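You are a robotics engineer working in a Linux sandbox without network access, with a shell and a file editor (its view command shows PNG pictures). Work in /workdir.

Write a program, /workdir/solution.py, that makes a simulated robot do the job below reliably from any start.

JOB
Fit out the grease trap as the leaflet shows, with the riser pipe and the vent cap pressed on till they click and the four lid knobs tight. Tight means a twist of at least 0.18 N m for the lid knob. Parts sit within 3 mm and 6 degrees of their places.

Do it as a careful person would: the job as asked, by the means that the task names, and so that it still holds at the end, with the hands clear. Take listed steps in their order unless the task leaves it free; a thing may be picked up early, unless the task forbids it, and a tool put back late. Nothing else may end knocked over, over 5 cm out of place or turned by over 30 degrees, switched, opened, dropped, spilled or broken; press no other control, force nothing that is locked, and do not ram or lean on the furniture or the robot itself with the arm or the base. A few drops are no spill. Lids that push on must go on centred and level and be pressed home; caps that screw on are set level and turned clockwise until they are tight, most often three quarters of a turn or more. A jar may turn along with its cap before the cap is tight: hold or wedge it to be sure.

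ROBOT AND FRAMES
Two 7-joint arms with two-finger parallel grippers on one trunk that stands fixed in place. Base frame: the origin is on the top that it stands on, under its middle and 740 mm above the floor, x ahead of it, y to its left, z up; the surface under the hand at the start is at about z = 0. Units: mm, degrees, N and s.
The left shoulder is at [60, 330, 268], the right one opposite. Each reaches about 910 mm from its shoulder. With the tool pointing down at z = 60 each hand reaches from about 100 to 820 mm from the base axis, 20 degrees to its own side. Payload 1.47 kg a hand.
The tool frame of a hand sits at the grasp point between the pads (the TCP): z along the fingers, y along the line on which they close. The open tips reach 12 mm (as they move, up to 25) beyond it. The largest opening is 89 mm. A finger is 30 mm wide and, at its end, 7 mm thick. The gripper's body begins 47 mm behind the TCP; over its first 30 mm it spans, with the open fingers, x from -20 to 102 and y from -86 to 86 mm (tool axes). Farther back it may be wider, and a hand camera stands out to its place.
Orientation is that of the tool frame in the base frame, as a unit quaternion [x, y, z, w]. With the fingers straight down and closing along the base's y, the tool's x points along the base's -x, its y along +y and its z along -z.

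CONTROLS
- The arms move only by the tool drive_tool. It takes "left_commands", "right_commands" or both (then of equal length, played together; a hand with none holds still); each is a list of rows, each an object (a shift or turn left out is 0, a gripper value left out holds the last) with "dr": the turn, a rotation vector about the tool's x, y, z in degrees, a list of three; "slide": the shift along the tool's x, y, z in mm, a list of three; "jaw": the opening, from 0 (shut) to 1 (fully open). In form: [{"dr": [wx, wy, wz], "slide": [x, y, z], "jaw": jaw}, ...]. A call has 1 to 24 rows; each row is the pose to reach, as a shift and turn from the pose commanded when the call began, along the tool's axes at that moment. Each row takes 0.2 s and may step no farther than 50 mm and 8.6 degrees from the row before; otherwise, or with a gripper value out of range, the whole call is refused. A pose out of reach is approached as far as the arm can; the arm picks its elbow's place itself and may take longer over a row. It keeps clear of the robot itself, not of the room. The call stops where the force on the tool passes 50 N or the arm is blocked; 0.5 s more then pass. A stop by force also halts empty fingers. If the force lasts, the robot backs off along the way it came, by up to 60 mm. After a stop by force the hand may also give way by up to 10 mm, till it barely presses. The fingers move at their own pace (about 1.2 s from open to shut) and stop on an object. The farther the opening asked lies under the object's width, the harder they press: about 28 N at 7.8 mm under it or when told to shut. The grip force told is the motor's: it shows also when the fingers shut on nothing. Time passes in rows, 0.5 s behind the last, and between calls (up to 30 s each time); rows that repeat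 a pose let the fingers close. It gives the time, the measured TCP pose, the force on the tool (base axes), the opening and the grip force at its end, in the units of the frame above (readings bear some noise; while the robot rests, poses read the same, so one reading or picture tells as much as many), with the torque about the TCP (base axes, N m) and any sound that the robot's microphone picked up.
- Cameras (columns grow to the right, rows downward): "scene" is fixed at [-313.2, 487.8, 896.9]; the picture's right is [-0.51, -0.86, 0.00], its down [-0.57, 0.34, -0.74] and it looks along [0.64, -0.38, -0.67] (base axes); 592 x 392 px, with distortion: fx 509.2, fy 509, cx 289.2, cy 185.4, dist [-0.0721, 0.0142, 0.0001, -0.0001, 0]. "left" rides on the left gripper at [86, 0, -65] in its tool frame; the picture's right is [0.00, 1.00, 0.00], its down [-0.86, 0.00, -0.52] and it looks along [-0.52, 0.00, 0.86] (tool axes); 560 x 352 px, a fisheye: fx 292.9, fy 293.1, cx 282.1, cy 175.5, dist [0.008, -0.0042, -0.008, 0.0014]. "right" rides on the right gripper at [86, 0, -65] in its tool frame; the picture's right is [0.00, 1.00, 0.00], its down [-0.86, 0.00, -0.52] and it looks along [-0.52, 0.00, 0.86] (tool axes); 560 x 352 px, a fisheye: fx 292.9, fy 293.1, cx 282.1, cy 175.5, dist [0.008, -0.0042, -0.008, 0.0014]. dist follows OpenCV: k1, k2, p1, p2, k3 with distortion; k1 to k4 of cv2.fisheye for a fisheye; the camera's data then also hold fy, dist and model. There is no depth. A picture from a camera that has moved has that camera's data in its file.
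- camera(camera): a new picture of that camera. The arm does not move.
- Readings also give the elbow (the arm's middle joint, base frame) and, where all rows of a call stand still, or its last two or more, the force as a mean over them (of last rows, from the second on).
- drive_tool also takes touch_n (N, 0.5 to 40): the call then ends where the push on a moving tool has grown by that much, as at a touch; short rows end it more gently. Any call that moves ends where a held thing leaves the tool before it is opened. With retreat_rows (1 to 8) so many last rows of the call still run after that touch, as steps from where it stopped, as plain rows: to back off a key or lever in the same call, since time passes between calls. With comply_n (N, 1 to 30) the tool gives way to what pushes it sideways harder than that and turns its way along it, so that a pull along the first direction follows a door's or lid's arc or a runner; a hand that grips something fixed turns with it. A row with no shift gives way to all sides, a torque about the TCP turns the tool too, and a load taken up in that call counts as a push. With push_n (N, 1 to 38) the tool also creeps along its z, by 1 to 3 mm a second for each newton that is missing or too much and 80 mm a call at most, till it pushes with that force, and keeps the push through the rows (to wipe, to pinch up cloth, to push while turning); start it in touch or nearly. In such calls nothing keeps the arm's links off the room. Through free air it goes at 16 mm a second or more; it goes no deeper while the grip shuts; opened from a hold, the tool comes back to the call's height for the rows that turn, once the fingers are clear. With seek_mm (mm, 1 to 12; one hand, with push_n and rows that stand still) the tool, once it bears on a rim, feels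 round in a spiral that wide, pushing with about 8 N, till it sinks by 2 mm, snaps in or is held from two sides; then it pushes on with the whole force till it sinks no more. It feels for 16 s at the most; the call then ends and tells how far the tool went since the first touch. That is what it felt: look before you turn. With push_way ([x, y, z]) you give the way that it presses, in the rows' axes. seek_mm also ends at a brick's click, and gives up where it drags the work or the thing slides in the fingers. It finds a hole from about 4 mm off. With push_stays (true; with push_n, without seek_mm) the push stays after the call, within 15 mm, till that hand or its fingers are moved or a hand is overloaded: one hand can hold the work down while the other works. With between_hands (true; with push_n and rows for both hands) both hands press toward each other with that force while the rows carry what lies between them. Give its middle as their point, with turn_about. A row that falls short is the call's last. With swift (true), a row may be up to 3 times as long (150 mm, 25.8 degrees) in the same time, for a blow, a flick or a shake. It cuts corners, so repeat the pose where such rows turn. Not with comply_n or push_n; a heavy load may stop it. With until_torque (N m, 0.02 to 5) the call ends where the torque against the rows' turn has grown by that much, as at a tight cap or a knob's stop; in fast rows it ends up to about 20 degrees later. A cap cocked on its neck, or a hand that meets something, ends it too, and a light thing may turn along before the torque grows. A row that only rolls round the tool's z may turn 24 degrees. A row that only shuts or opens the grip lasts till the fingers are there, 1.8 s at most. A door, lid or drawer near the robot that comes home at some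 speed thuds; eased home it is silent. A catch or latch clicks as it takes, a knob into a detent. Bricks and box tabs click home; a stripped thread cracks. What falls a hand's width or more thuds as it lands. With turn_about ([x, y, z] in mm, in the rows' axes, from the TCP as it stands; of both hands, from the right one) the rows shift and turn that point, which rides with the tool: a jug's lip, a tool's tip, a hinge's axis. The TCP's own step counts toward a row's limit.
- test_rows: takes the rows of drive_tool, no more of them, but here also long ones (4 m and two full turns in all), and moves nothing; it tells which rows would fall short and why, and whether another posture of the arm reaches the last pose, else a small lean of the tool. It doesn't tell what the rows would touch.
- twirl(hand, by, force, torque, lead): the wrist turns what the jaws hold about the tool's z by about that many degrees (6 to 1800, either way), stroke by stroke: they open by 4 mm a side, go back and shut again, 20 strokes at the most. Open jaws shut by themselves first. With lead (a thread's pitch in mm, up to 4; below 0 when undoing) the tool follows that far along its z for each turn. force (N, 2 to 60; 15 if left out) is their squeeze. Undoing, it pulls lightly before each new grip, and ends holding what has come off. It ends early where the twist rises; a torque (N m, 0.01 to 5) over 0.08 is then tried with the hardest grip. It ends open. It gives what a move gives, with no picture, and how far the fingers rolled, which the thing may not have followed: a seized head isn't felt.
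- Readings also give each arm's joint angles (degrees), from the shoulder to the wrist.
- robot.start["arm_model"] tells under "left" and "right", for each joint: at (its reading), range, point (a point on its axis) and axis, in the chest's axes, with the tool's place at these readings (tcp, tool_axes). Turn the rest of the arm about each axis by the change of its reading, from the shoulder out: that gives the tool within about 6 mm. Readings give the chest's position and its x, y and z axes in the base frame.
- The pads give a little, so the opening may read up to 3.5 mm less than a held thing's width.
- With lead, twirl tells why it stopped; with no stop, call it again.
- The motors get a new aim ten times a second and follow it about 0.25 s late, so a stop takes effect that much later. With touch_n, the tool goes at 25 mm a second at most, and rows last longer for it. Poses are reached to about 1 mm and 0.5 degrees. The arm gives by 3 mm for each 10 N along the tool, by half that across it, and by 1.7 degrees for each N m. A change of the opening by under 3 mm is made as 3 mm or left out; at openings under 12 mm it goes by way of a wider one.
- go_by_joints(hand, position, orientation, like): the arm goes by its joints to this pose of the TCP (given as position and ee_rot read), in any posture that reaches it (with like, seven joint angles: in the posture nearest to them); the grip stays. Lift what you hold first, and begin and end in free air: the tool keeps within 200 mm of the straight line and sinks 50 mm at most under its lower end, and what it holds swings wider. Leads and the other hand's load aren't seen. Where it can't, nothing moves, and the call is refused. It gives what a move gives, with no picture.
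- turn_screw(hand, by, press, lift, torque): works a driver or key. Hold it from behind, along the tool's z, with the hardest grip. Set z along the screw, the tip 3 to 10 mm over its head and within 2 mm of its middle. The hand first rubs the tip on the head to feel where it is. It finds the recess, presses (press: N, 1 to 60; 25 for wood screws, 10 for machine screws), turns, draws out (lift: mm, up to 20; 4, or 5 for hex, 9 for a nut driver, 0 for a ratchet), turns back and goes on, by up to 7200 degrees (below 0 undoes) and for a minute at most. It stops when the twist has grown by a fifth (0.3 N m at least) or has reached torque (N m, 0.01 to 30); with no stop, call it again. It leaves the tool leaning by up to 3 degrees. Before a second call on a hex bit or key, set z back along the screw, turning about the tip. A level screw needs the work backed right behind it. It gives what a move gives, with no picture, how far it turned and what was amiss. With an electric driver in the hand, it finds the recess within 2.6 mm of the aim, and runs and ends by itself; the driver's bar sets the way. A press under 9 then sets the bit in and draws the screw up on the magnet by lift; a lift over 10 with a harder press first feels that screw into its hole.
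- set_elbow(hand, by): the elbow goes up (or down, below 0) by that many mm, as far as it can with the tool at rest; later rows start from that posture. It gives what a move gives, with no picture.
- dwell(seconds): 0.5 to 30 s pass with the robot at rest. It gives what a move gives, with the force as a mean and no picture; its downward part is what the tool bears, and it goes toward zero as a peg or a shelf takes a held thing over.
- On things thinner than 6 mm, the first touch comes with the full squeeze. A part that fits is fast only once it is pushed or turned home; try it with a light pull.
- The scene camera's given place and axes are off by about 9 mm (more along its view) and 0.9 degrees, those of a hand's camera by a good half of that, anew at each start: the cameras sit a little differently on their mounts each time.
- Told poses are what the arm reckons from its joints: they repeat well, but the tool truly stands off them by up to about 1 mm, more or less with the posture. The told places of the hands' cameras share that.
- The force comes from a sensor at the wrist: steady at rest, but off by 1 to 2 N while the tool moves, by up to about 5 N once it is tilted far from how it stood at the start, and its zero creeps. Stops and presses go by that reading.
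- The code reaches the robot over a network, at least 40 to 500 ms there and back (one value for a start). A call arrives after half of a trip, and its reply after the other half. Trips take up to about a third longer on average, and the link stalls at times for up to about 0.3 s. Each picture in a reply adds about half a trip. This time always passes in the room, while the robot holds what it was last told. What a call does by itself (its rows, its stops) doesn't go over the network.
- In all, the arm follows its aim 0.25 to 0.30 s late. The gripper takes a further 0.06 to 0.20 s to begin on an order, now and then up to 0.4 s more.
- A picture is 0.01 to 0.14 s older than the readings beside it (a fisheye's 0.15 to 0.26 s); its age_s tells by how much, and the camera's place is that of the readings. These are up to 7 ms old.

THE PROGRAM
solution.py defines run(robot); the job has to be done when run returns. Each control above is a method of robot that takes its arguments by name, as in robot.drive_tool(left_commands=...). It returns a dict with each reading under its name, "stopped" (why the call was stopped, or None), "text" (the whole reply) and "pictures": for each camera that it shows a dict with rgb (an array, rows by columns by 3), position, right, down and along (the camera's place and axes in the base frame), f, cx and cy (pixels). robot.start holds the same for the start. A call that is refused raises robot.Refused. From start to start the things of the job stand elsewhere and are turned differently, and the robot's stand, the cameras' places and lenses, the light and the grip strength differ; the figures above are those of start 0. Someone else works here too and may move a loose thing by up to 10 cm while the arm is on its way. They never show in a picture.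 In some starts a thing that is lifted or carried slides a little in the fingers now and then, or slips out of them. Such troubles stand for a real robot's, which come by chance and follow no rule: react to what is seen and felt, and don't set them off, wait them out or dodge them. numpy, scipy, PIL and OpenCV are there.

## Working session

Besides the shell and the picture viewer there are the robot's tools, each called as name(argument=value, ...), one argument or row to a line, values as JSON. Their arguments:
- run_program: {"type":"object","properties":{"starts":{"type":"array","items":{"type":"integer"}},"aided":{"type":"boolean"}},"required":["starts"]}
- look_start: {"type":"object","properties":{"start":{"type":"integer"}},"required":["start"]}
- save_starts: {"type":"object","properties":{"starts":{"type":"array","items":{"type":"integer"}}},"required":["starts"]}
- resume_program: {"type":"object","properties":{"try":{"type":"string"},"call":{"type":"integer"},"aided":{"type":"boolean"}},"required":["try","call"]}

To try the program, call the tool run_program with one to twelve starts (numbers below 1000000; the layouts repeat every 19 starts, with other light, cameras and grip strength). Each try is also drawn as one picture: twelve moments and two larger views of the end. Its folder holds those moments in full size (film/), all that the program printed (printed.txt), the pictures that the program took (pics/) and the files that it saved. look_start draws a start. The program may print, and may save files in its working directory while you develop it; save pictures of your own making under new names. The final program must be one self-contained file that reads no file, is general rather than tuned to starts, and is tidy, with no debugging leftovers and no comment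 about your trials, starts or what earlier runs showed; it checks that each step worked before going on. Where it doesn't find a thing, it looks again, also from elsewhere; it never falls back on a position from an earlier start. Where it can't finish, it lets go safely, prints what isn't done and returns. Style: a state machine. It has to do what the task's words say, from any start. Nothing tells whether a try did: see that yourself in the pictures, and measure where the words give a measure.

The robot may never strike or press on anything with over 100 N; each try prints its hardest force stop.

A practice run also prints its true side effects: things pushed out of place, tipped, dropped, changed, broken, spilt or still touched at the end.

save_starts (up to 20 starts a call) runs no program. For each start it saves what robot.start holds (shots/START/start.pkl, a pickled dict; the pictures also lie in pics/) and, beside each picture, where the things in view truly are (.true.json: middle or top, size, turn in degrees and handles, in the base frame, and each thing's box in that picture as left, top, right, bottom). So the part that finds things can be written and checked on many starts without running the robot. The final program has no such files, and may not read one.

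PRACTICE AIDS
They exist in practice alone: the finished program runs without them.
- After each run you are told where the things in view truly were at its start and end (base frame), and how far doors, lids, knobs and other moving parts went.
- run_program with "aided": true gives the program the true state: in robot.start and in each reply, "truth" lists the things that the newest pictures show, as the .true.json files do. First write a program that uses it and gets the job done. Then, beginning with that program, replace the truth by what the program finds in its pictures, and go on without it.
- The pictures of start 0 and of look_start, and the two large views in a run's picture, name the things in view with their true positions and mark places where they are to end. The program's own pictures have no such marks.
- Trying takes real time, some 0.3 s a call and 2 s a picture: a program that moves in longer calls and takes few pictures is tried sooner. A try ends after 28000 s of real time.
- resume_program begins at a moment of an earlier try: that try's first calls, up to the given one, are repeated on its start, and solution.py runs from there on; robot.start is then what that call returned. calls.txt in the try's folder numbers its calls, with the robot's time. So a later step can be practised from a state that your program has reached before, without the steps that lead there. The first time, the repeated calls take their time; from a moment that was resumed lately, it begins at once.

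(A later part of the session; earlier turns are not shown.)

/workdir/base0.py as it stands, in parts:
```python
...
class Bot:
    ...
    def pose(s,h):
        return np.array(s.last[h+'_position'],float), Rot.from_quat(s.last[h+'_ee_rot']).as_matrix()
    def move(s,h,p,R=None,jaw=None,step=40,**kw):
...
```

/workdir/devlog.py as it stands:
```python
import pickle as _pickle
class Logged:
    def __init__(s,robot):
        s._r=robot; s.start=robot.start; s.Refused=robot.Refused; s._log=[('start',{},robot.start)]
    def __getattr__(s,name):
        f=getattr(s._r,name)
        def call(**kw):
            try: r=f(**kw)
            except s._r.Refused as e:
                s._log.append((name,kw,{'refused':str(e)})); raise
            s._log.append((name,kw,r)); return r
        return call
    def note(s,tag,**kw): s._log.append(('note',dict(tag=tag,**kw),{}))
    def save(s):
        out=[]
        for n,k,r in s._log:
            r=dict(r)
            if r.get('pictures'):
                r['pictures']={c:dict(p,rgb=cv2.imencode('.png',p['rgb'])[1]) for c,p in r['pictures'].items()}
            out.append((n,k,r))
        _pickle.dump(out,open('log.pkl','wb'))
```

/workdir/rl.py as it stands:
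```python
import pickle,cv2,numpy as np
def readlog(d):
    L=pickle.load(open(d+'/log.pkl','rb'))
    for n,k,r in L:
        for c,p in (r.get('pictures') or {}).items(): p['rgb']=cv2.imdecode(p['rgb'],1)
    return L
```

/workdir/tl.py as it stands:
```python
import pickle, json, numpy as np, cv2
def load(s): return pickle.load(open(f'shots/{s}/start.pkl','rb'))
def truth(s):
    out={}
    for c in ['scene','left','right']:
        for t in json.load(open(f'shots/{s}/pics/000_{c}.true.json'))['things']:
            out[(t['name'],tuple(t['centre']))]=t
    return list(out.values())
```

View /workdir/v.png

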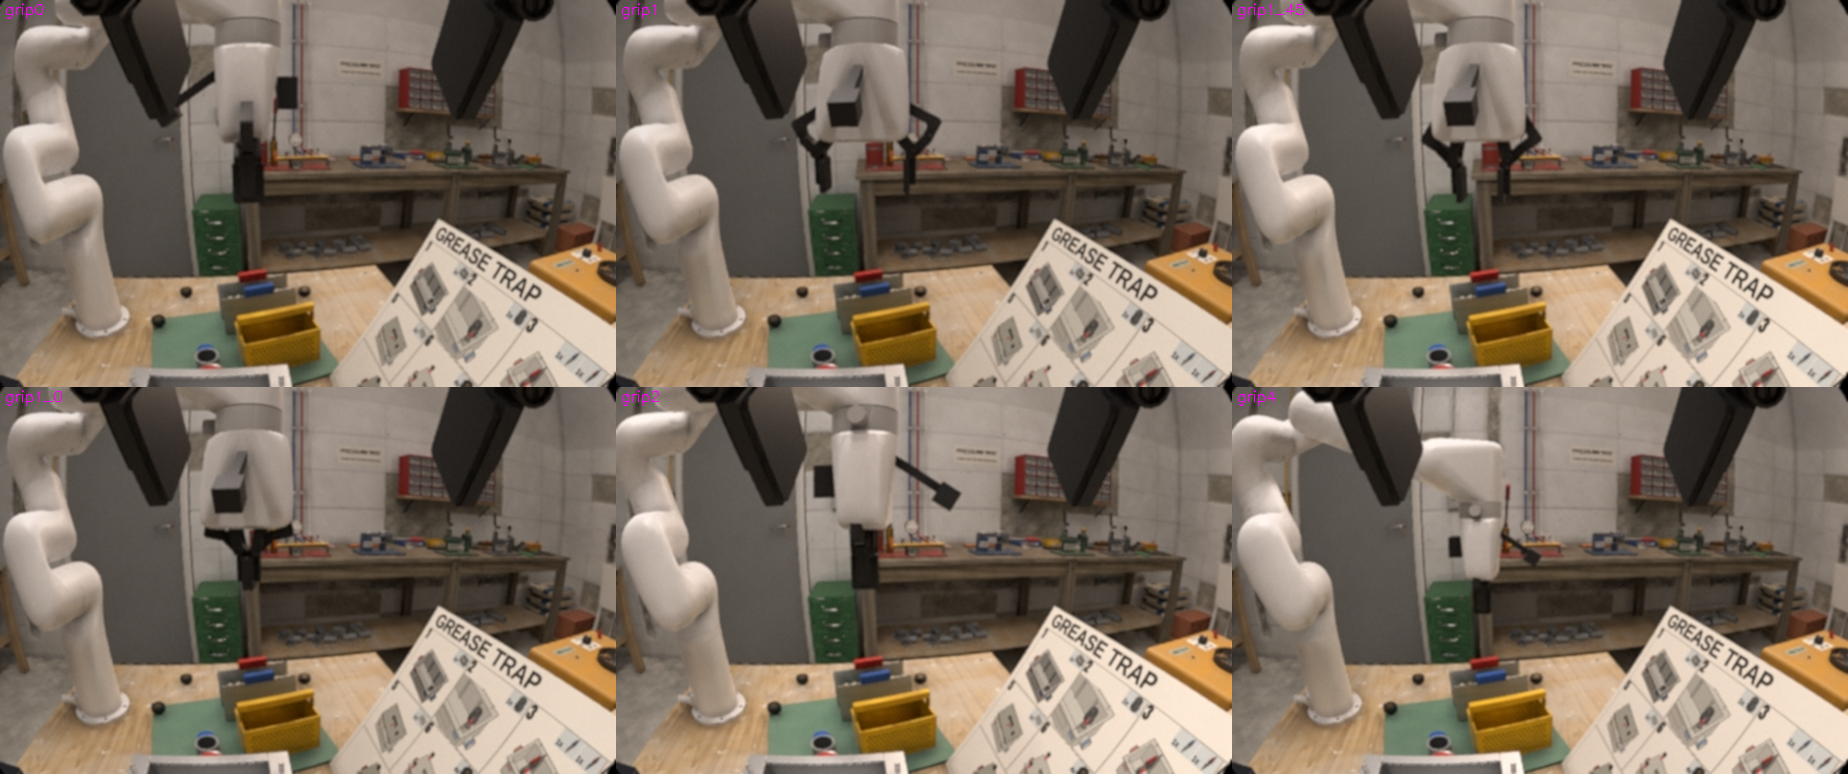

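```bash
mkdir -p /workdir/src; cd /workdir; cat > src/a_geom.py <<'E'
import itertools
from dataclasses import dataclass, field

import cv2
import numpy as np
from scipy import ndimage
from scipy.optimize import least_squares
from scipy.spatial.transform import Rotation

HANDS = ("left", "right")
UP = np.array([0.0, 0.0, 1.0])


# ---------------------------------------------------------------------------
# Poses (4 x 4 matrices; mm and degrees)
# ---------------------------------------------------------------------------

def pose(position=(0, 0, 0), rotation=None):
    T = np.eye(4)
    T[:3, 3] = position
    if rotation is not None:
        T[:3, :3] = rotation
    return T


def shift(x=0.0, y=0.0, z=0.0):
    return pose((x, y, z))


def turn(x=0.0, y=0.0, z=0.0):
    return pose(rotation=Rotation.from_rotvec((x, y, z), degrees=True).as_matrix())


def twist(six):
    return shift(*six[:3]) @ turn(*six[3:6])


def inv(T):
    return pose(-T[:3, :3].T @ T[:3, 3], T[:3, :3].T)


def apply(T, points):
    return np.asarray(points, float) @ T[:3, :3].T + T[:3, 3]


def rotvec(T):
    return Rotation.from_matrix(T[:3, :3]).as_rotvec(degrees=True)


def unit(v):
    v = np.asarray(v, float)
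    return v / np.maximum(np.linalg.norm(v, axis=-1, keepdims=True), 1e-9)


def angle_between(a, b):
    return float(np.degrees(np.arccos(np.clip(unit(a) @ unit(b), -1, 1))))


def heading(v):
    return float(np.degrees(np.arctan2(v[1], v[0])))


def wrap(angle, period=360.0):
    return (angle + period / 2) % period - period / 2


def flat(x, y, z=0.0, yaw=0.0):
    return shift(x, y, z) @ turn(z=yaw)


def tool_pose(position, yaw, pitch=0.0):
    """Fingers down, the camera looking toward yaw; pitch swings the fingers that way too."""
    return pose(position) @ turn(z=yaw) @ turn(y=180 - pitch)


def raised(T, height):
    return shift(z=height) @ T


def bearing(T):
    return wrap(heading(T[:3, 1]) - 90)
E
cat > meas.py <<'E'
import sys; sys.path.insert(0,'src')
from a_geom import *
from rl import *
def cam_of(p,corr=None):
    T=pose(p['position'],Rotation.from_matrix(np.array([p['right'],p['down'],p['along']]).T).as_matrix())
    return T if corr is None else T@twist(corr)
def proj(p,T,X):
    Y=apply(inv(T),X); r=np.hypot(Y[...,0],Y[...,1])+1e-9; th=np.arctan2(r,Y[...,2]); k=p['dist']
    d=th*(1+k[0]*th**2+k[1]*th**4+k[2]*th**6+k[3]*th**8)/r
    return np.stack([p['f']*d*Y[...,0]+p['cx'],p['fy']*d*Y[...,1]+p['cy']],-1)
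def rect(p,T,o,a,b,ra,rb,res,grid=20,gain=1):
    A,B=np.meshgrid(np.arange(ra[0],ra[1],res*np.sign(ra[1]-ra[0])),np.arange(rb[0],rb[1],res*np.sign(rb[1]-rb[0])))
    X=np.array(o)+A[...,None]*np.array(a)+B[...,None]*np.array(b)
    uv=proj(p,T,X).astype(np.float32)
    im=cv2.remap(p['rgb'],uv[...,0],uv[...,1],cv2.INTER_CUBIC)[...,::-1].copy()
    im=(255*(im/255.)**(1/gain)).astype(np.uint8)
    ov=im.copy()
    for v in range(-1000,1000,grid):
        i=np.argmin(abs(A[0]-v))
        if abs(A[0,i]-v)<res: cv2.line(ov,(i,0),(i,9999),(255,255,0),1); cv2.putText(im,str(v),(i+1,10),0,0.33,(0,0,255),1)
        i=np.argmin(abs(B[:,0]-v))
        if abs(B[i,0]-v)<res: cv2.line(ov,(0,i),(9999,i),(255,255,0),1); cv2.putText(im,str(v),(0,i-1),0,0.33,(0,0,255),1)
    return cv2.addWeighted(im,0.75,ov,0.25,0)
def tool_of(r,h): return pose(r[h+'_position'],Rotation.from_quat(r[h+'_ee_rot']).as_matrix())
E
python3 -c "
from meas import *
L=readlog('runs/005_start0'); out=[]
for n,k,r in L:
    if 'left_position' in r: last=r
    if n=='camera':
        out.append((r['pictures']['right'],tool_of(last,'left'),last['left_opening']))
        keys=r.keys()
print(keys)
ims=[]
for i,ax in [(1,1),(3,1),(5,1),(6,0)]:
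    p,T,o=out[i]
    ims.append(rect(p,cam_of(p),T[:3,3],T[:3,ax],T[:3,2],(-110,110),(-190,40),0.5,gain=1.5))
cv2.imwrite('v.png',np.hstack(ims))
"
```

```text
dict_keys(['stopped', 'text', 'taken', 'pictures'])
```

View /workdir/v.png

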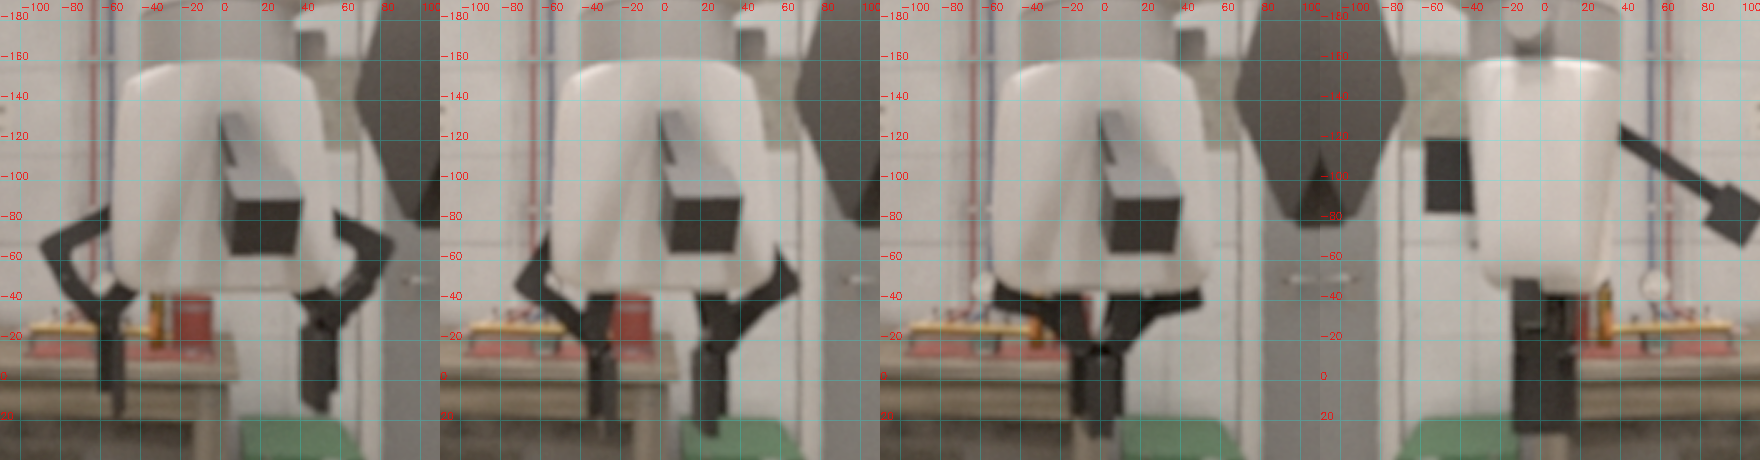

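```bash
cd /workdir; cat > src/c_arm.py <<'E'


# ---------------------------------------------------------------------------
# Arm kinematics
# ---------------------------------------------------------------------------

class Arm:
    """Forward and inverse kinematics of one arm, for many postures at once."""

    JOINT_MARGIN = np.array([5, 5, 5, 7, 3, 5, 8])

    def __init__(self, start, hand):
        model = start["arm_model"][hand]
        chest = pose(start["chest position"], np.array(start["chest axes"]).T)
        self.side = 1 if hand == "left" else -1
        self.reference = np.array(model["at"])
        self.low, self.high = np.array(model["range"]).T
        self.points = apply(chest, model["point"])
        self.axes = unit(np.array(model["axis"]) @ chest[:3, :3].T)
        self.tool = chest @ pose(model["tcp"], Rotation.from_matrix(np.array(model["tool_axes"]).T).as_matrix())
        self.shoulder = self.points[0]
        self.cross = np.array([np.cross(np.eye(3), axis) for axis in self.axes])

    def forward(self, q):
        """Tool poses, joint points and joint axes for the postures in the rows of q."""
        q = np.atleast_2d(q)
        angle = np.radians(q - self.reference)[..., None, None]
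        steps = np.eye(3) + np.sin(angle) * self.cross + (1 - np.cos(angle)) * (self.cross @ self.cross)
        R, t = np.tile(np.eye(3), (len(q), 1, 1)), np.zeros((len(q), 3))
        points, axes = np.empty((len(q), 7, 3)), np.empty((len(q), 7, 3))
        for j in range(7):
            points[:, j], axes[:, j] = R @ self.points[j] + t, R @ self.axes[j]
            R = R @ steps[:, j]
            t = points[:, j] - R @ self.points[j]
        T = np.tile(np.eye(4), (len(q), 1, 1))
        T[:, :3, :3], T[:, :3, 3] = R, t
        return T @ self.tool, points, axes

    def solve(self, goal, seeds, rounds=40):
        """The postures for goal that the seeds lead to; the upper arm's roll stays as seeded."""
        q = np.array(np.atleast_2d(seeds), float)
        for _ in range(rounds):
            T, points, axes = self.forward(q)
            spin = Rotation.from_matrix(goal[:3, :3] @ T[:, :3, :3].transpose(0, 2, 1)).as_rotvec()
            error = np.hstack([goal[:3, 3] - T[:, :3, 3], 300 * spin])
            if np.abs(error).max() < 0.2:
                break
            J = np.concatenate([np.cross(axes, T[:, None, :3, 3] - points), 300 * axes], axis=2)
            J[:, 2] = 0
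            step = np.degrees(J @ np.linalg.solve(J.transpose(0, 2, 1) @ J + 100 * np.eye(6), error[..., None]))[..., 0]
            q += step / np.maximum(1, np.abs(step).max(axis=1, keepdims=True) / 30)
        return q, np.abs(error).max(axis=1) < 1

    def allowed(self, q):
        return np.all((q > self.low + self.JOINT_MARGIN) & (q < self.high - self.JOINT_MARGIN), axis=-1)

    def postures(self, goal):
        """Elbow-up postures that reach goal, the most relaxed first."""
        wrist = goal[:3, 3] - 246 * goal[:3, 2] - self.shoulder
        base = -self.side * heading(wrist)
        seeds = [[base - roll, -10, roll, 120, twist5, twist6, 0]
                 for roll in (0, -35, 35) for twist5, twist6 in ((0, 65), (90, 40), (-90, 40), (170, -60), (-170, -60))]
        q, reached = self.solve(goal, seeds)
        q = wrap(q[reached])
        q = q[self.allowed(q)]
        found = []
        for candidate in sorted(q, key=self.strain):
            if all(np.abs(candidate - other).max() > 5 for other in found):
                found.append(candidate)
        return found

    @staticmethod
    def strain(q):
        """How far a posture is from an easy one: stretched, folded, or with the wrist near a stop."""
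        return (abs(q[2]) / 35 + max(0, 55 - q[3]) / 10 + max(0, q[3] - 158) / 4 + abs(q[4]) / 90
                + max(0, 20 - abs(q[5])) / 8 + max(0, abs(q[6]) - 140) / 20)
E
cat > build.sh <<'E'
#!/bin/bash
# build.sh extra... : core sources followed by the given files
cd /workdir; cat src/[a-y]_*.py "$@" > solution.py; python3 -c "import ast;ast.parse(open('solution.py').read())"
E
chmod +x build.sh; cat src/a_geom.py src/c_arm.py > lib.py; python3 -c "
from lib import *
from tl import load
from rl import readlog
import time
s=load(0); A={h:Arm(s,h) for h in HANDS}
err=[]
for n,k,r in readlog('runs/005_start0'):
    if 'left_position' in r:
        for h in HANDS: err.append(np.linalg.norm(A[h].forward(r[h+'_joint angles'])[0][0,:3,3]-r[h+'_position']))
print(np.round([np.mean(err),np.max(err)],2))
np.set_printoptions(suppress=True,precision=0)
for p,y,pt in [((450,700,380),180,0),((35,551,28),270,0),((251,352,160),180,0),((300,150,380),90,0),((300,500,380),270,0),((400,300,200),0,0),((400,450,35),90,60),((400,450,35),180,60),((400,450,35),20,60)]:
    t=time.time(); q=A['left'].postures(tool_pose(p,y,pt)); print(p,y,pt,round(time.time()-t,3)); 
    for x in q[:4]: print('    ',x,round(Arm.strain(x),1), A['left'].forward(x)[1][0,5])
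"
```

```text
[0.41 0.93]
(450, 700, 380) 180 0 0.01
     [-43.  14.   0.  74.   0.  92. -43.] 0.0 [395. 648. 627.]
     [-71.  16.  35.  74.  -9.  92. -38.] 1.1 [390. 654. 627.]
     [-16.  16. -35.  74.   9.  92. -49.] 1.1 [401. 642. 627.]
(35, 551, 28) 270 0 0.002
     [ -65.    7.  -35.  149. -170.  -25.  161.] 3.9 [ 10. 623. 275.]
(251, 352, 160) 180 0 0.002
     [ -54.  -26.   35.  149. -162.  -54.  148.] 3.2 [315. 393. 407.]
     [ -7. -61.   0. 172.   0.  69.  -7.] 3.5 [176. 343. 407.]
     [  41.  -26.  -35.  149.  162.  -54. -161.] 3.8 [323. 327. 407.]
     [ 31. -72. -35. 170. -34.  80.  25.] 4.3 [182. 384. 407.]
(300, 150, 380) 90 0 0.002
     [ 37. -33.   0. 122.   0.  91. -53.] 0.0 [239. 196. 627.]
     [ 97. -46. -35. 120. -25.  99. -23.] 1.3 [270. 220. 627.]
     [-23. -46.  35. 120.  25.  99. -83.] 1.3 [225. 159. 627.]
(300, 500, 380) 270 0 0.002
     [-35. -34.   0. 123.   0.  92.  55.] 0.0 [238. 456. 627.]
     [ 27. -48. -35. 121. -26. 101.  87.] 1.3 [224. 496. 627.]
     [-97. -48.  35. 121.  26. 101.  23.] 1.3 [271. 430. 627.]
(400, 300, 200) 0 0 0.003
     [  43.  -29.  -35.  144.  -18.   61. -159.] 2.2 [329. 327. 447.]
(400, 450, 35) 90 60 0.003
     [ 10.  20.   0. 144. -71.  64. -18.] 0.8 [376. 272. 221.]
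     [ 46.  24. -35. 145. -62.  53. -23.] 1.7 [370. 271. 219.]
     [-24.  24.  35. 143. -78.  76. -15.] 1.9 [380. 273. 222.]
     [ 52.  57. -35. 119. 144. -44. 147.] 3.0 [441. 204. 103.]
(400, 450, 35) 180 60 0.002
     [-12.  46.   0.  94. -11. 100.  -8.] 0.1 [576. 440. 224.]
     [ 16.  53. -35.  94.   8.  99. -26.] 1.1 [580. 417. 218.]
     [-40.  53.  35.  92. -28. 107.   9.] 1.3 [576. 462. 223.]
(400, 450, 35) 20 60 0.003
```

```bash
cd /workdir; python3 -c "
from meas import *
from tl import load
np.set_printoptions(suppress=True,precision=2)
for s in [0,1,2,3,5,8,13,18]:
    d=load(s)
    for h in HANDS:
        p=d['pictures'][h]; M=inv(tool_of(d,h))@cam_of(p); print(s,h,M[:3,3],rotvec(M),p['f'],p['fy'],p['cx'],p['cy'],p['dist']*1000)
"
cat > t_survey.py <<'E'
def run(robot):
    robot=Logged(robot)
    try: go(robot)
    finally: robot.save()
def go(robot):
    A={h:Arm(robot.start,h) for h in HANDS}
    def goto(h,T):
        for q in A[h].postures(T):
            try:
                r=robot.go_by_joints(hand=h,position=list(T[:3,3]),orientation=list(Rotation.from_matrix(T[:3,:3]).as_quat()),like=list(q))
                print(h,np.round(q),np.round(r[h+'_joint angles']-q),np.round(r[h+'_position']-T[:3,3],1),r['time_s'],r['stopped'])
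                return r
            except robot.Refused as e: print('refused',e)
    def park(h): goto(h,tool_pose((60,A[h].side*680,400),A[h].side*-90))
    park('right')
    for h in HANDS:
        s=A[h].side
        for x,y,z,yaw,pitch in [(330,640,380,90,-10),(300,120,380,90,0),(450,40,380,180,0),(470,360,380,180,0),(450,680,380,180,0),(300,620,380,270,0),(330,200,380,270,-15),(330,250,330,180,-31)]:
            goto(h,tool_pose((x,s*y,z),s*yaw,pitch))
            robot.camera(camera=h)
        park(h)
E
./build.sh devlog.py t_survey.py
```

```text
0 left [ 86.77  -0.39 -64.97] [-24.34 -24.57  87.67] 292.9 293.1 282.1 175.5 [ 8.  -4.2 -8.   1.4]
0 right [ 86.1  -0.5 -64.5] [-24.39 -24.53  87.62] 292.9 293.1 282.1 175.5 [ 8.  -4.2 -8.   1.4]
1 left [ 86.9   0.9 -64.9] [-24.43 -24.28  87.54] 292.9 293.1 282.1 175.5 [ 8.  -4.2 -8.   1.4]
1 right [ 87.8   0.6 -64.1] [-24.51 -24.29  87.51] 292.9 293.1 282.1 175.5 [ 8.  -4.2 -8.   1.4]
2 left [ 86.03   1.23 -65.03] [-24.34 -24.35  87.55] 292.9 293.1 282.1 175.5 [ 8.  -4.2 -8.   1.4]
2 right [ 86.7   1.3 -64.4] [-24.39 -24.3   87.57] 292.9 293.1 282.1 175.5 [ 8.  -4.2 -8.   1.4]
3 left [ 87.   -0.6 -65.2] [-24.39 -24.38  87.67] 292.9 293.1 282.1 175.5 [ 8.  -4.2 -8.   1.4]
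3 right [ 86.77  -0.5  -64.47] [-24.34 -24.41  87.66] 292.9 293.1 282.1 175.5 [ 8.  -4.2 -8.   1.4]
5 left [ 85.7  -0.2 -65. ] [-24.33 -24.35  87.56] 292.9 293.1 282.1 175.5 [ 8.  -4.2 -8.   1.4]
5 right [ 85.4    0.57 -64.4 ] [-24.32 -24.42  87.61] 292.9 293.1 282.1 175.5 [ 8.  -4.2 -8.   1.4]
8 left [ 86.1   1.3 -65.1] [-24.34 -24.41  87.59] 292.9 293.1 282.1 175.5 [ 8.  -4.2 -8.   1.4]
8 right [ 86.6    1.23 -64.4 ] [-24.33 -24.42  87.51] 292.9 293.1 282.1 175.5 [ 8.  -4.2 -8.   1.4]
13 left [ 85.5    0.13 -65.  ] [-24.47 -24.4   87.52] 292.9 293.1 282.1 175.5 [ 8.  -4.2 -8.   1.4]
13 right [ 85.3   1.1 -64.3] [-24.51 -24.44  87.63] 292.9 293.1 282.1 175.5 [ 8.  -4.2 -8.   1.4]
18 left [ 85.4    0.23 -65.  ] [-24.45 -24.35  87.62] 292.9 293.1 282.1 175.5 [ 8.  -4.2 -8.   1.4]
18 right [ 85.73   0.73 -64.43] [-24.37 -24.35  87.6 ] 292.9 293.1 282.1 175.5 [ 8.  -4.2 -8.   1.4]
```

run_program(
  starts=[2],
  aided=true,
)

```text
start 2: the program ran to its end; ended at 61 s after 35 calls; force stops 0; side effects: none; picture: runs/006_start2/film.png
truly, at the start (base frame, mm): grease trap tank middle [285.0, -210.0, 67.0], turned -90.0 degrees; inlet baffle middle [347.0, 195.0, 59.0], turned -78.0 degrees; outlet baffle middle [357.0, 146.0, 57.0], turned -78.0 degrees; strainer basket middle [380.0, 59.0, 59.0], turned -78.0 degrees; trap lid middle [262.0, -589.0, 38.0], turned -3.0 degrees; riser pipe middle [137.0, -68.0, 19.0], turned -81.0 degrees; lid knob middle [298.0, 23.0, 18.0], turned -172.0 degrees; lid knob middle [174.0, 112.0, 18.0], turned 48.0 degrees; lid knob middle [166.0, 270.0, 10.0], turned 96.0 degrees; lid knob middle [45.0, 228.0, 10.0], turned -79.0 degrees; vent cap middle [271.0, 81.0, 18.0], turned 56.0 degrees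; leaflet middle [557.0, -232.0, 133.0], turned -89.0 degrees; trap parts board middle [305.0, 100.0, 17.0], turned -78.0 degrees; trap lid board middle [276.0, -558.0, 9.0], turned -89.0 degrees
truly, at the end (base frame, mm): grease trap tank middle [285.0, -210.0, 67.0], turned -90.0 degrees; inlet baffle middle [347.0, 195.0, 59.0], turned -78.0 degrees; outlet baffle middle [357.0, 146.0, 57.0], turned -78.0 degrees; strainer basket middle [380.0, 59.0, 59.0], turned -78.0 degrees; trap lid middle [262.0, -589.0, 38.0], turned -3.0 degrees; riser pipe middle [137.0, -68.0, 19.0], turned -81.0 degrees; lid knob middle [298.0, 23.0, 18.0], turned -172.0 degrees; lid knob middle [174.0, 112.0, 18.0], turned 48.0 degrees; lid knob middle [166.0, 270.0, 10.0], turned 96.0 degrees; lid knob middle [45.0, 228.0, 10.0], turned -79.0 degrees; vent cap middle [271.0, 81.0, 18.0], turned 56.0 degrees; orange work t-shirt middle [262.0, -818.0, 44.0], its own corners (two of the hem, then the upper outer ends) [[270.0, -912.0, 3.0], [244.0, -808.0, 2.0], [391.0, -899.0, 12.0], [202.0, -887.0, 1.0]], the middle of its top edge [294.0, -708.0, 5.0], 12% lying open
truly, parts that move: tile snapper lever turns from 0 (shut) to 55 (open) degrees: -0 at the start, -0 to -0 on the way, -0 at the end
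right [-90. -23.   0. 111.  -0.  92.   0.] [ 3.  0. -2. -0. -1.  0.  1.] [-0.2 -0.2 -0.1] 4.0 None
left [ -53.   -5.    0.   97.    6.   96. -142.] [ 4. -0. -4.  0. -0. -0.  0.] [-0.5  0.  -0.3] 6.8 None
left [ 41. -30.   0. 120.   0.  90. -49.] [-1. -0.  1.  0.  0. -0. -0.] [ 0.1 -0.3 -0.3] 10.0 None
left [37.  3.  0. 89.  0. 88. 37.] [-2.  0.  2. -0.  0.  0.  0.] [ 0.7  0.  -0.4] 13.0 None
left [ -4. -12.   0. 105.   0.  87.  -4.] [-0.  0.  0. -0. -0. -0.  0.] [ 1.2 -1.  -0.7] 16.0 None
left [-42.  11.   0.  79.   0.  91. -42.] [ 1.  0. -2. -0.  0.  0. -0.] [-0.6  0.4  0.1] 18.1 None
left [-50. -19.   0. 111.   0.  88.  40.] [-0.  0.  0. -0.  0.  0. -0.] [-0.1 -0.2  0.1] 21.9 None
left [ 36. -27.   0. 117. -12.  99. 125.] [-2.  0.  2. -0.  1. -0. -1.] [-0.2 -0.3  0.1] 24.9 None
left [ 26. -66.   0. 157. -15.  62.  30.] [-1.  0.  0. -0.  0.  0. -0.] [ 0.3 -0.4  0.1] 28.1 None
left [-90. -23.   0. 111.   0.  92.   0.] [ 3.  0. -2. -0. -1.  0.  1.] [-0.5  0.   0. ] 31.7 None
right [ -53.   -5.    0.   97.    6.   96. -142.] [ 2.  0. -2. -0. -0.  0. -0.] [ 0.6  0.  -0.3] 35.5 None
right [ 41. -30.   0. 120.  -0.  90. -49.] [-1. -0.  1.  0.  0. -0. -0.] [-0.3  0.1 -0.4] 38.7 None
right [37.  3.  0. 89. -0. 88. 37.] [-2.  0.  2. -1. -0.  0.  0.] [ 0.9 -0.2  0.1] 41.7 None
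right [ -4. -12.   0. 105.  -0.  87.  -4.] [ 0.  0. -0. -0. -0.  0. -0.] [-0.4 -0.7  0.4] 44.1 None
right [-42.  11.   0.  79.  -0.  91. -42.] [ 1. -0. -2.  0.  0. -0. -0.] [ 1.3  0.9 -0.2] 47.1 None
right [-50. -19.   0. 111.  -0.  88.  40.] [-0. -0.  0. -0.  0. -0. -0.] [ 0.  -0.1  0.1] 50.9 None
right [ 36. -27.   0. 117. -12.  99. 125.] [-2. -0.  2.  0.  0. -0. -0.] [-0.4  0.2 -0.5] 53.9 None
right [ 26. -66.   0. 157. -15.  62.  30.] [-0. -0.  0.  0.  0. -0. -0.] [0.2 0.  0. ] 57.1 None
right [-90. -23.   0. 111.  -0.  92.   0.] [ 3. -0. -3.  0. -1.  0.  1.] [-0.7  0.2  0. ] 60.6 None
```

```bash
cd /workdir; python3 -c "
from meas import *
np.set_printoptions(suppress=True,precision=2)
L=readlog('runs/006_start2'); ims=[]
for n,k,r in L:
    if 'left_position' in r: last=r
    if n=='camera':
        h=k['camera']; p=r['pictures'][h]; T=tool_of(last,h); M=inv(T)@cam_of(p); print(h,M[:3,3],rotvec(M),T[:3,:3]@(M[:3,3]-[86,0,-65]),p['age_s'],last['chest position'])
        ims.append(p['rgb'][::-1,::-1,::-1])
print(r['text'] if n=='camera' else '', [x[2]['text'] for x in L if x[0]=='camera'][0])
im=np.vstack([np.hstack(ims[k:k+4]) for k in range(0,16,4)]); cv2.imwrite('v.png',cv2.resize(im,None,fx=0.8,fy=0.8,interpolation=cv2.INTER_AREA))
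"
```

```text
left [ 86.11  -0.62 -65.26] [-24.59 -24.27  87.68] [ 0.62 -0.06  0.28] 0.207 [-0.1, 0.1, 268.1]
left [ 85.    -0.26 -65.  ] [-24.5  -24.38  87.55] [0.26 1.   0.  ] 0.212 [-0.1, 0.1, 268.1]
left [ 86.11  -0.73 -65.22] [-24.39 -24.52  87.67] [0.11 0.73 0.22] 0.239 [-0.1, 0.1, 268.1]
left [ 86.5  -0.9 -65.4] [-24.46 -24.51  87.51] [0.5 0.9 0.4] 0.236 [-0.1, 0.1, 268.1]
left [ 87.6    0.13 -64.9 ] [-24.34 -24.58  87.54] [ 1.6  -0.13 -0.1 ] 0.223 [-0.1, 0.2, 268.1]
left [ 87.04   0.55 -64.99] [-24.26 -24.43  87.63] [ 0.56  1.03 -0.01] 0.229 [-0.1, 0.1, 268.1]
left [ 87.84   0.72 -64.82] [-24.24 -24.46  87.58] [0.72 1.82 0.31] 0.223 [-0.1, 0.1, 268.1]
left [ 86.7   -0.97 -64.8 ] [-24.45 -24.48  87.49] [0.7  0.97 0.2 ] 0.221 [-0.1, 0.1, 268.1]
right [ 87.29   0.04 -64.34] [-24.33 -24.49  87.66] [ 0.04  1.39 -0.42] 0.216 [-0.1, 0.1, 268.1]
right [ 87.39   0.14 -64.68] [-24.19 -24.44  87.53] [ 0.15  1.39 -0.32] 0.23 [-0.1, 0.1, 268.1]
right [ 85.54  -1.94 -64.65] [-24.47 -24.43  87.41] [-0.46  1.94 -0.36] 0.214 [-0.1, 0.1, 268.1]
right [ 86.34  -1.67 -64.35] [-24.45 -24.47  87.48] [ 0.34  1.67 -0.66] 0.206 [-0.1, 0.1, 268.1]
right [ 85.73  -1.1  -64.23] [-24.49 -24.52  87.51] [-0.27  1.1  -0.77] 0.222 [-0.1, 0.1, 268.1]
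right [ 85.    -0.16 -64.4 ] [-24.52 -24.26  87.6 ] [ 0.16  1.   -0.6 ] 0.215 [-0.1, 0.1, 268.1]
right [ 85.4   -0.11 -64.87] [-24.6  -24.36  87.57] [ 0.12  0.54 -0.28] 0.203 [-0.1, 0.1, 268.1]
right [ 86.01  -1.22 -64.58] [-24.46 -24.54  87.48] [ 0.23  1.22 -0.36] 0.214 [-0.1, 0.1, 268.1]
 taken
```

View /workdir/v.png

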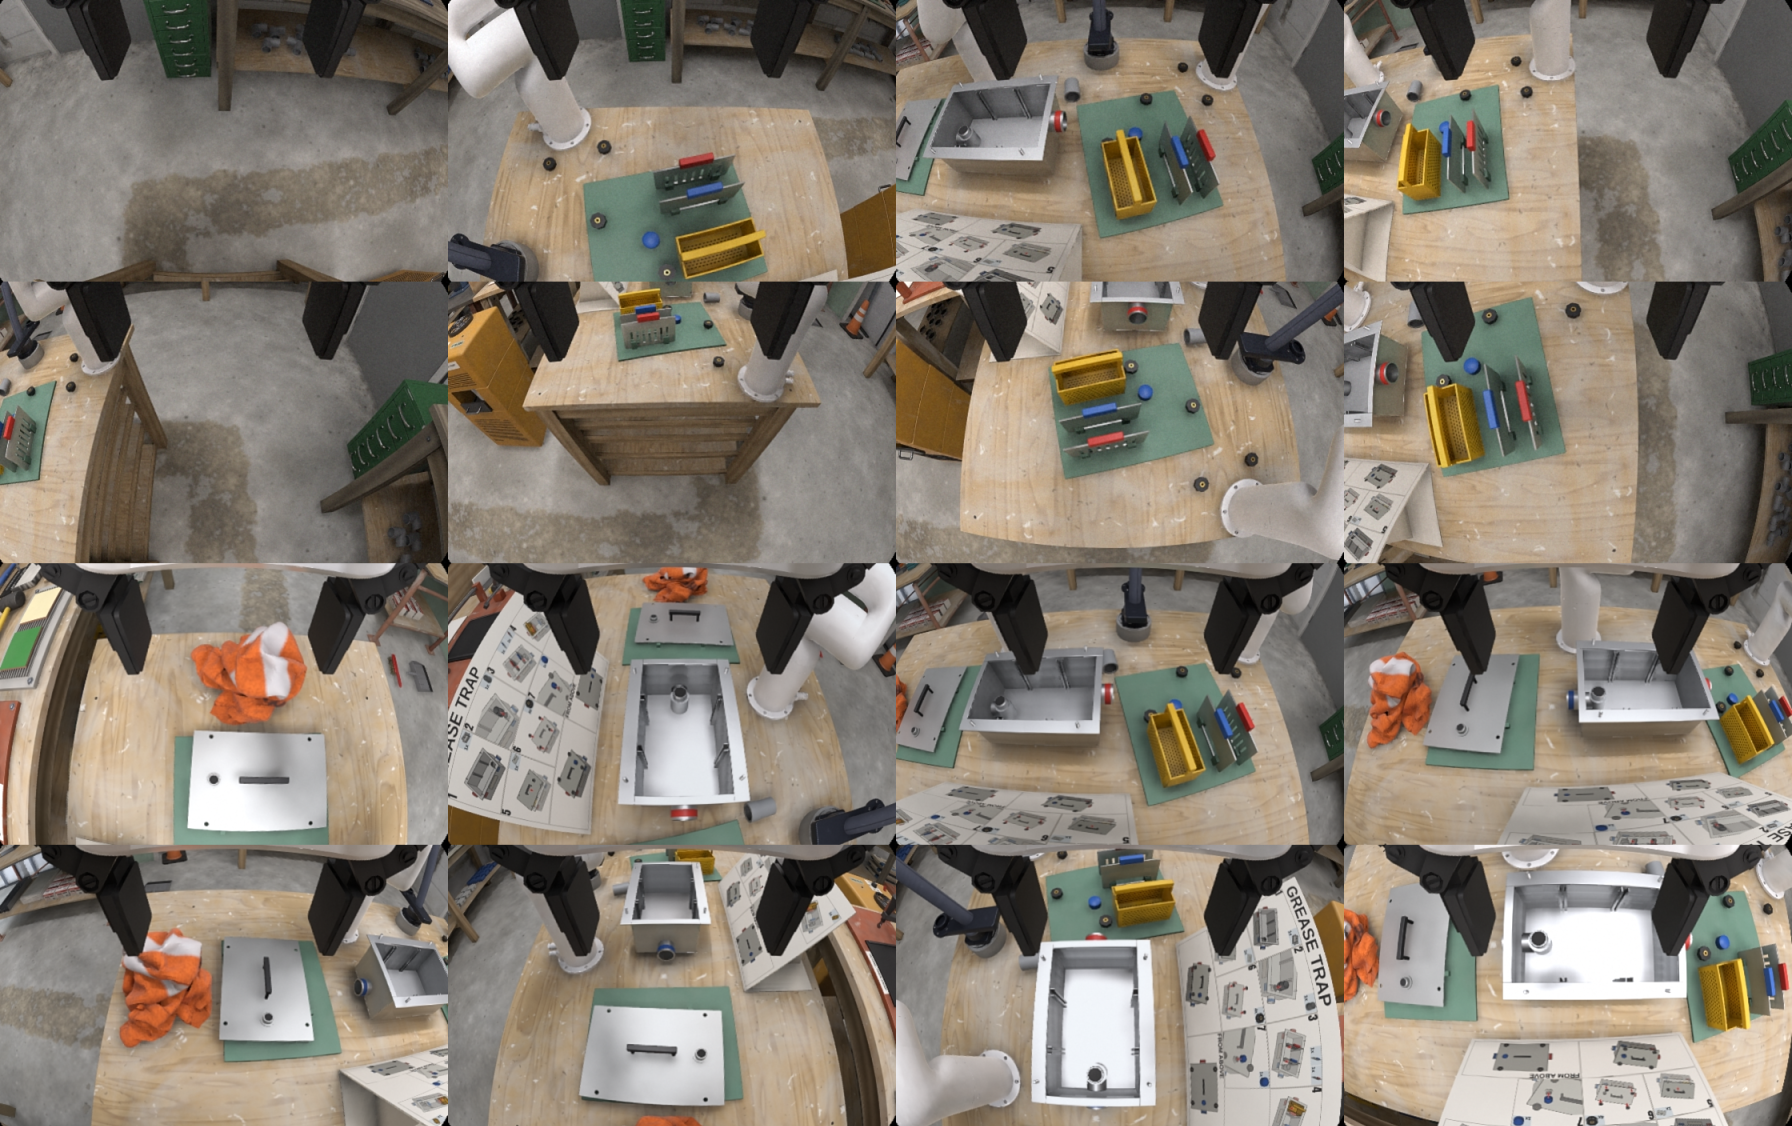

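```bash
cd /workdir; cat > cal0.py <<'E'
from meas import *
import time
np.set_printoptions(suppress=True,precision=2,linewidth=150)
NOM=shift(86,0,-65)@turn(y=-31.2)@turn(z=90)
def views(d):
    out=[]
    for n,k,r in readlog(d):
        if 'left_position' in r: last=r
        if n=='camera':
            h=k['camera']; p=r['pictures'][h]; out.append(dict(h=h,p=p,tool=tool_of(last,h),told=cam_of(p)))
    return out
def rays(p,uv,fs=1):
    x=(uv[...,0]-p['cx'])/p['f']/fs; y=(uv[...,1]-p['cy'])/p['fy']/fs; d=np.hypot(x,y)+1e-9; th=d.copy(); k=p['dist']
    for _ in range(4): th=d/(1+k[0]*th**2+k[1]*th**4+k[2]*th**6+k[3]*th**8)
    return np.stack([np.sin(th)*x/d,np.sin(th)*y/d,np.cos(th)],-1)
RES=1.5
X,Y=np.meshgrid(np.arange(-60,720,RES),np.arange(-900,900,RES),indexing='ij'); G=np.stack([X,Y,0*X],-1)
def eye(v,c,mode):
    i=6*HANDS.index(v['h'])
    if mode=='told': B=v['told']
    elif mode=='tool': B=v['tool']@NOM
    return B@twist(c[i:i+6])
def match(V,c,mode,search):
    O=[]
    for v in V:
        E=eye(v,c,mode); uv=proj(v['p'],E,G).astype(np.float32)
        im=cv2.remap(v['p']['rgb'].astype(np.float32),uv[...,0],uv[...,1],cv2.INTER_CUBIC)
        ok=(uv[...,0]>8)&(uv[...,0]<552)&(uv[...,1]>3)&(uv[...,1]<348)&(unit(E[:3,3]-G)[...,2]>0.55)
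        L=np.log(np.maximum(im,0)+5); Lb=cv2.GaussianBlur(L,(0,0),2)
        wood=(Lb[...,0]-Lb[...,1]>0.02)&(Lb[...,0]-Lb[...,1]<0.35)&(Lb[...,1]-Lb[...,2]>0.05)&(Lb[...,1]-Lb[...,2]<0.5)&(Lb[...,1]>4.3)
        ok=cv2.erode((ok&wood).astype(np.uint8),np.ones((21,21)))
        g=L[...,2]+L[...,1]; g=cv2.GaussianBlur(g,(0,0),1.0)-cv2.GaussianBlur(g,(0,0),4)
        O.append((g,ok,E))
    M=[]; w=10
    for i,j in itertools.combinations(range(len(V)),2):
        m=O[i][1]&O[j][1]; m[:w+search]=0; m[-w-search-1:]=0; m[:,:w+search]=0; m[:,-w-search-1:]=0
        if m.sum()<500: continue
        P=cv2.goodFeaturesToTrack(O[i][0],60,0.02,14,mask=m,blockSize=7)
        if P is None: continue
        for a,b in P[:,0].astype(int):
            s=cv2.matchTemplate(O[j][0][b-w-search:b+w+search+1,a-w-search:a+w+search+1],O[i][0][b-w:b+w+1,a-w:a+w+1],cv2.TM_CCOEFF_NORMED)
            r,q=np.unravel_index(s.argmax(),s.shape)
            if s[r,q]<0.75 or min(r,q)==0 or max(r,q)==2*search: continue
            n=s[r-1:r+2,q-1:q+2]; gr=np.array([n[2,1]-n[0,1],n[1,2]-n[1,0]])/2; xy=(n[2,2]+n[0,0]-n[0,2]-n[2,0])/4
            H=np.array([[n[2,1]+n[0,1]-2*n[1,1],xy],[xy,n[1,2]+n[1,0]-2*n[1,1]]])
            if np.linalg.eigvalsh(H)[1]>-0.02: continue
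            d=np.array([r,q])-search-np.linalg.solve(H,gr)
            A=G[b,a]; B=A+[d[0]*RES,d[1]*RES,0]
            M.append((i,j,*proj(V[i]['p'],O[i][2],A),*proj(V[j]['p'],O[j][2],B)))
    return np.array(M)
def solve(V,M,c,mode,free=()):
    I,J=M[:,0].astype(int),M[:,1].astype(int)
    def res(c):
        E=np.array([eye(v,c,mode) for v in V]); out=[]
        for K,uv in ((I,M[:,2:4]),(J,M[:,4:6])):
            d=(E[K,:3,:3]@rays(V[0]['p'],uv,1+c[13]/100)[...,None])[...,0]; out.append((E[K,:3,3]+d*((c[12]-E[K,2,3])/d[:,2])[:,None])[:,:2])
        return np.r_[(out[0]-out[1]).ravel(),c[12]*(0.01 if 'z' in free else 100),c[13]*(0.01 if 'f' in free else 100)]
    r=least_squares(res,c,loss='cauchy',f_scale=0.6)
    e=np.linalg.norm(r.fun[:-2].reshape(-1,2),axis=1)
    return r.x,e
if __name__=='__main__':
    V=views(sys.argv[1])
    for mode in ('told','tool'):
        c=np.zeros(14)
        for search in (12,4):
            t=time.time(); M=match(V,c,mode,search); c,e=solve(V,M,c,mode)
        print(mode,len(M),round(time.time()-t,1),c,np.percentile(e,[50,80,95]))
        same=np.array([V[int(a)]['h']==V[int(b)]['h'] for a,b in M[:,:2]])
        c1,e=solve(V,M[same],c,mode); print('  same hand',same.sum(),c1,np.percentile(e,[50,80,95]))
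        c1,e=solve(V,M[same],c,mode,'zf'); print('  free z f',c1,np.percentile(e,[50,80,95]))
E
python3 cal0.py runs/006_start2
```

```text
told 2721 2.6 [-0.74 -4.15  7.45  0.32 -0.43  0.57  5.48  7.79 -9.3  -0.44  0.04  0.26  0.62  0.  ] [0.99 1.69 2.93]
  same hand 1668 [-0.8  -3.06  9.2   0.47 -0.44  0.59  5.7   7.16 -9.02 -0.48  0.01  0.29  0.    0.  ] [0.76 1.25 2.09]
  free z f [-0.88 -3.1   8.55  0.46 -0.43  0.59  5.76  7.15 -9.73 -0.48 -0.    0.3   0.03  0.11] [0.75 1.24 2.08]
tool 2689 2.5 [ 0.28 -5.17  7.15  0.31 -0.52  0.49  5.6   6.65 -8.54 -0.46  0.04  0.12  0.72 -0.07] [0.99 1.61 2.63]
  same hand 1649 [ 0.21 -4.42  7.98  0.4  -0.53  0.48  5.6   6.29 -8.7  -0.46  0.03  0.22  0.37 -0.  ] [0.73 1.2  1.9 ]
  free z f [ 0.24 -4.41  8.16  0.41 -0.53  0.48  5.6   6.3  -8.49 -0.46  0.03  0.22  0.39 -0.03] [0.73 1.21 1.9 ]
```

```bash
cd /workdir; python3 -c "
from cal0 import *
V=views('runs/006_start2')
out=[]
for h in HANDS:
    S=np.array([v['p']['rgb'] for v in V if v['h']==h]).astype(float)
    m=np.percentile(S,75,axis=0); m=(255*(m/255)**0.6).astype(np.uint8)
    out.append(cv2.resize(m[200:,20:540,::-1],None,fx=3.4,fy=3.4,interpolation=cv2.INTER_CUBIC))
cv2.imwrite('v.png',np.vstack(out))
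"
```

```text
(no output)
```

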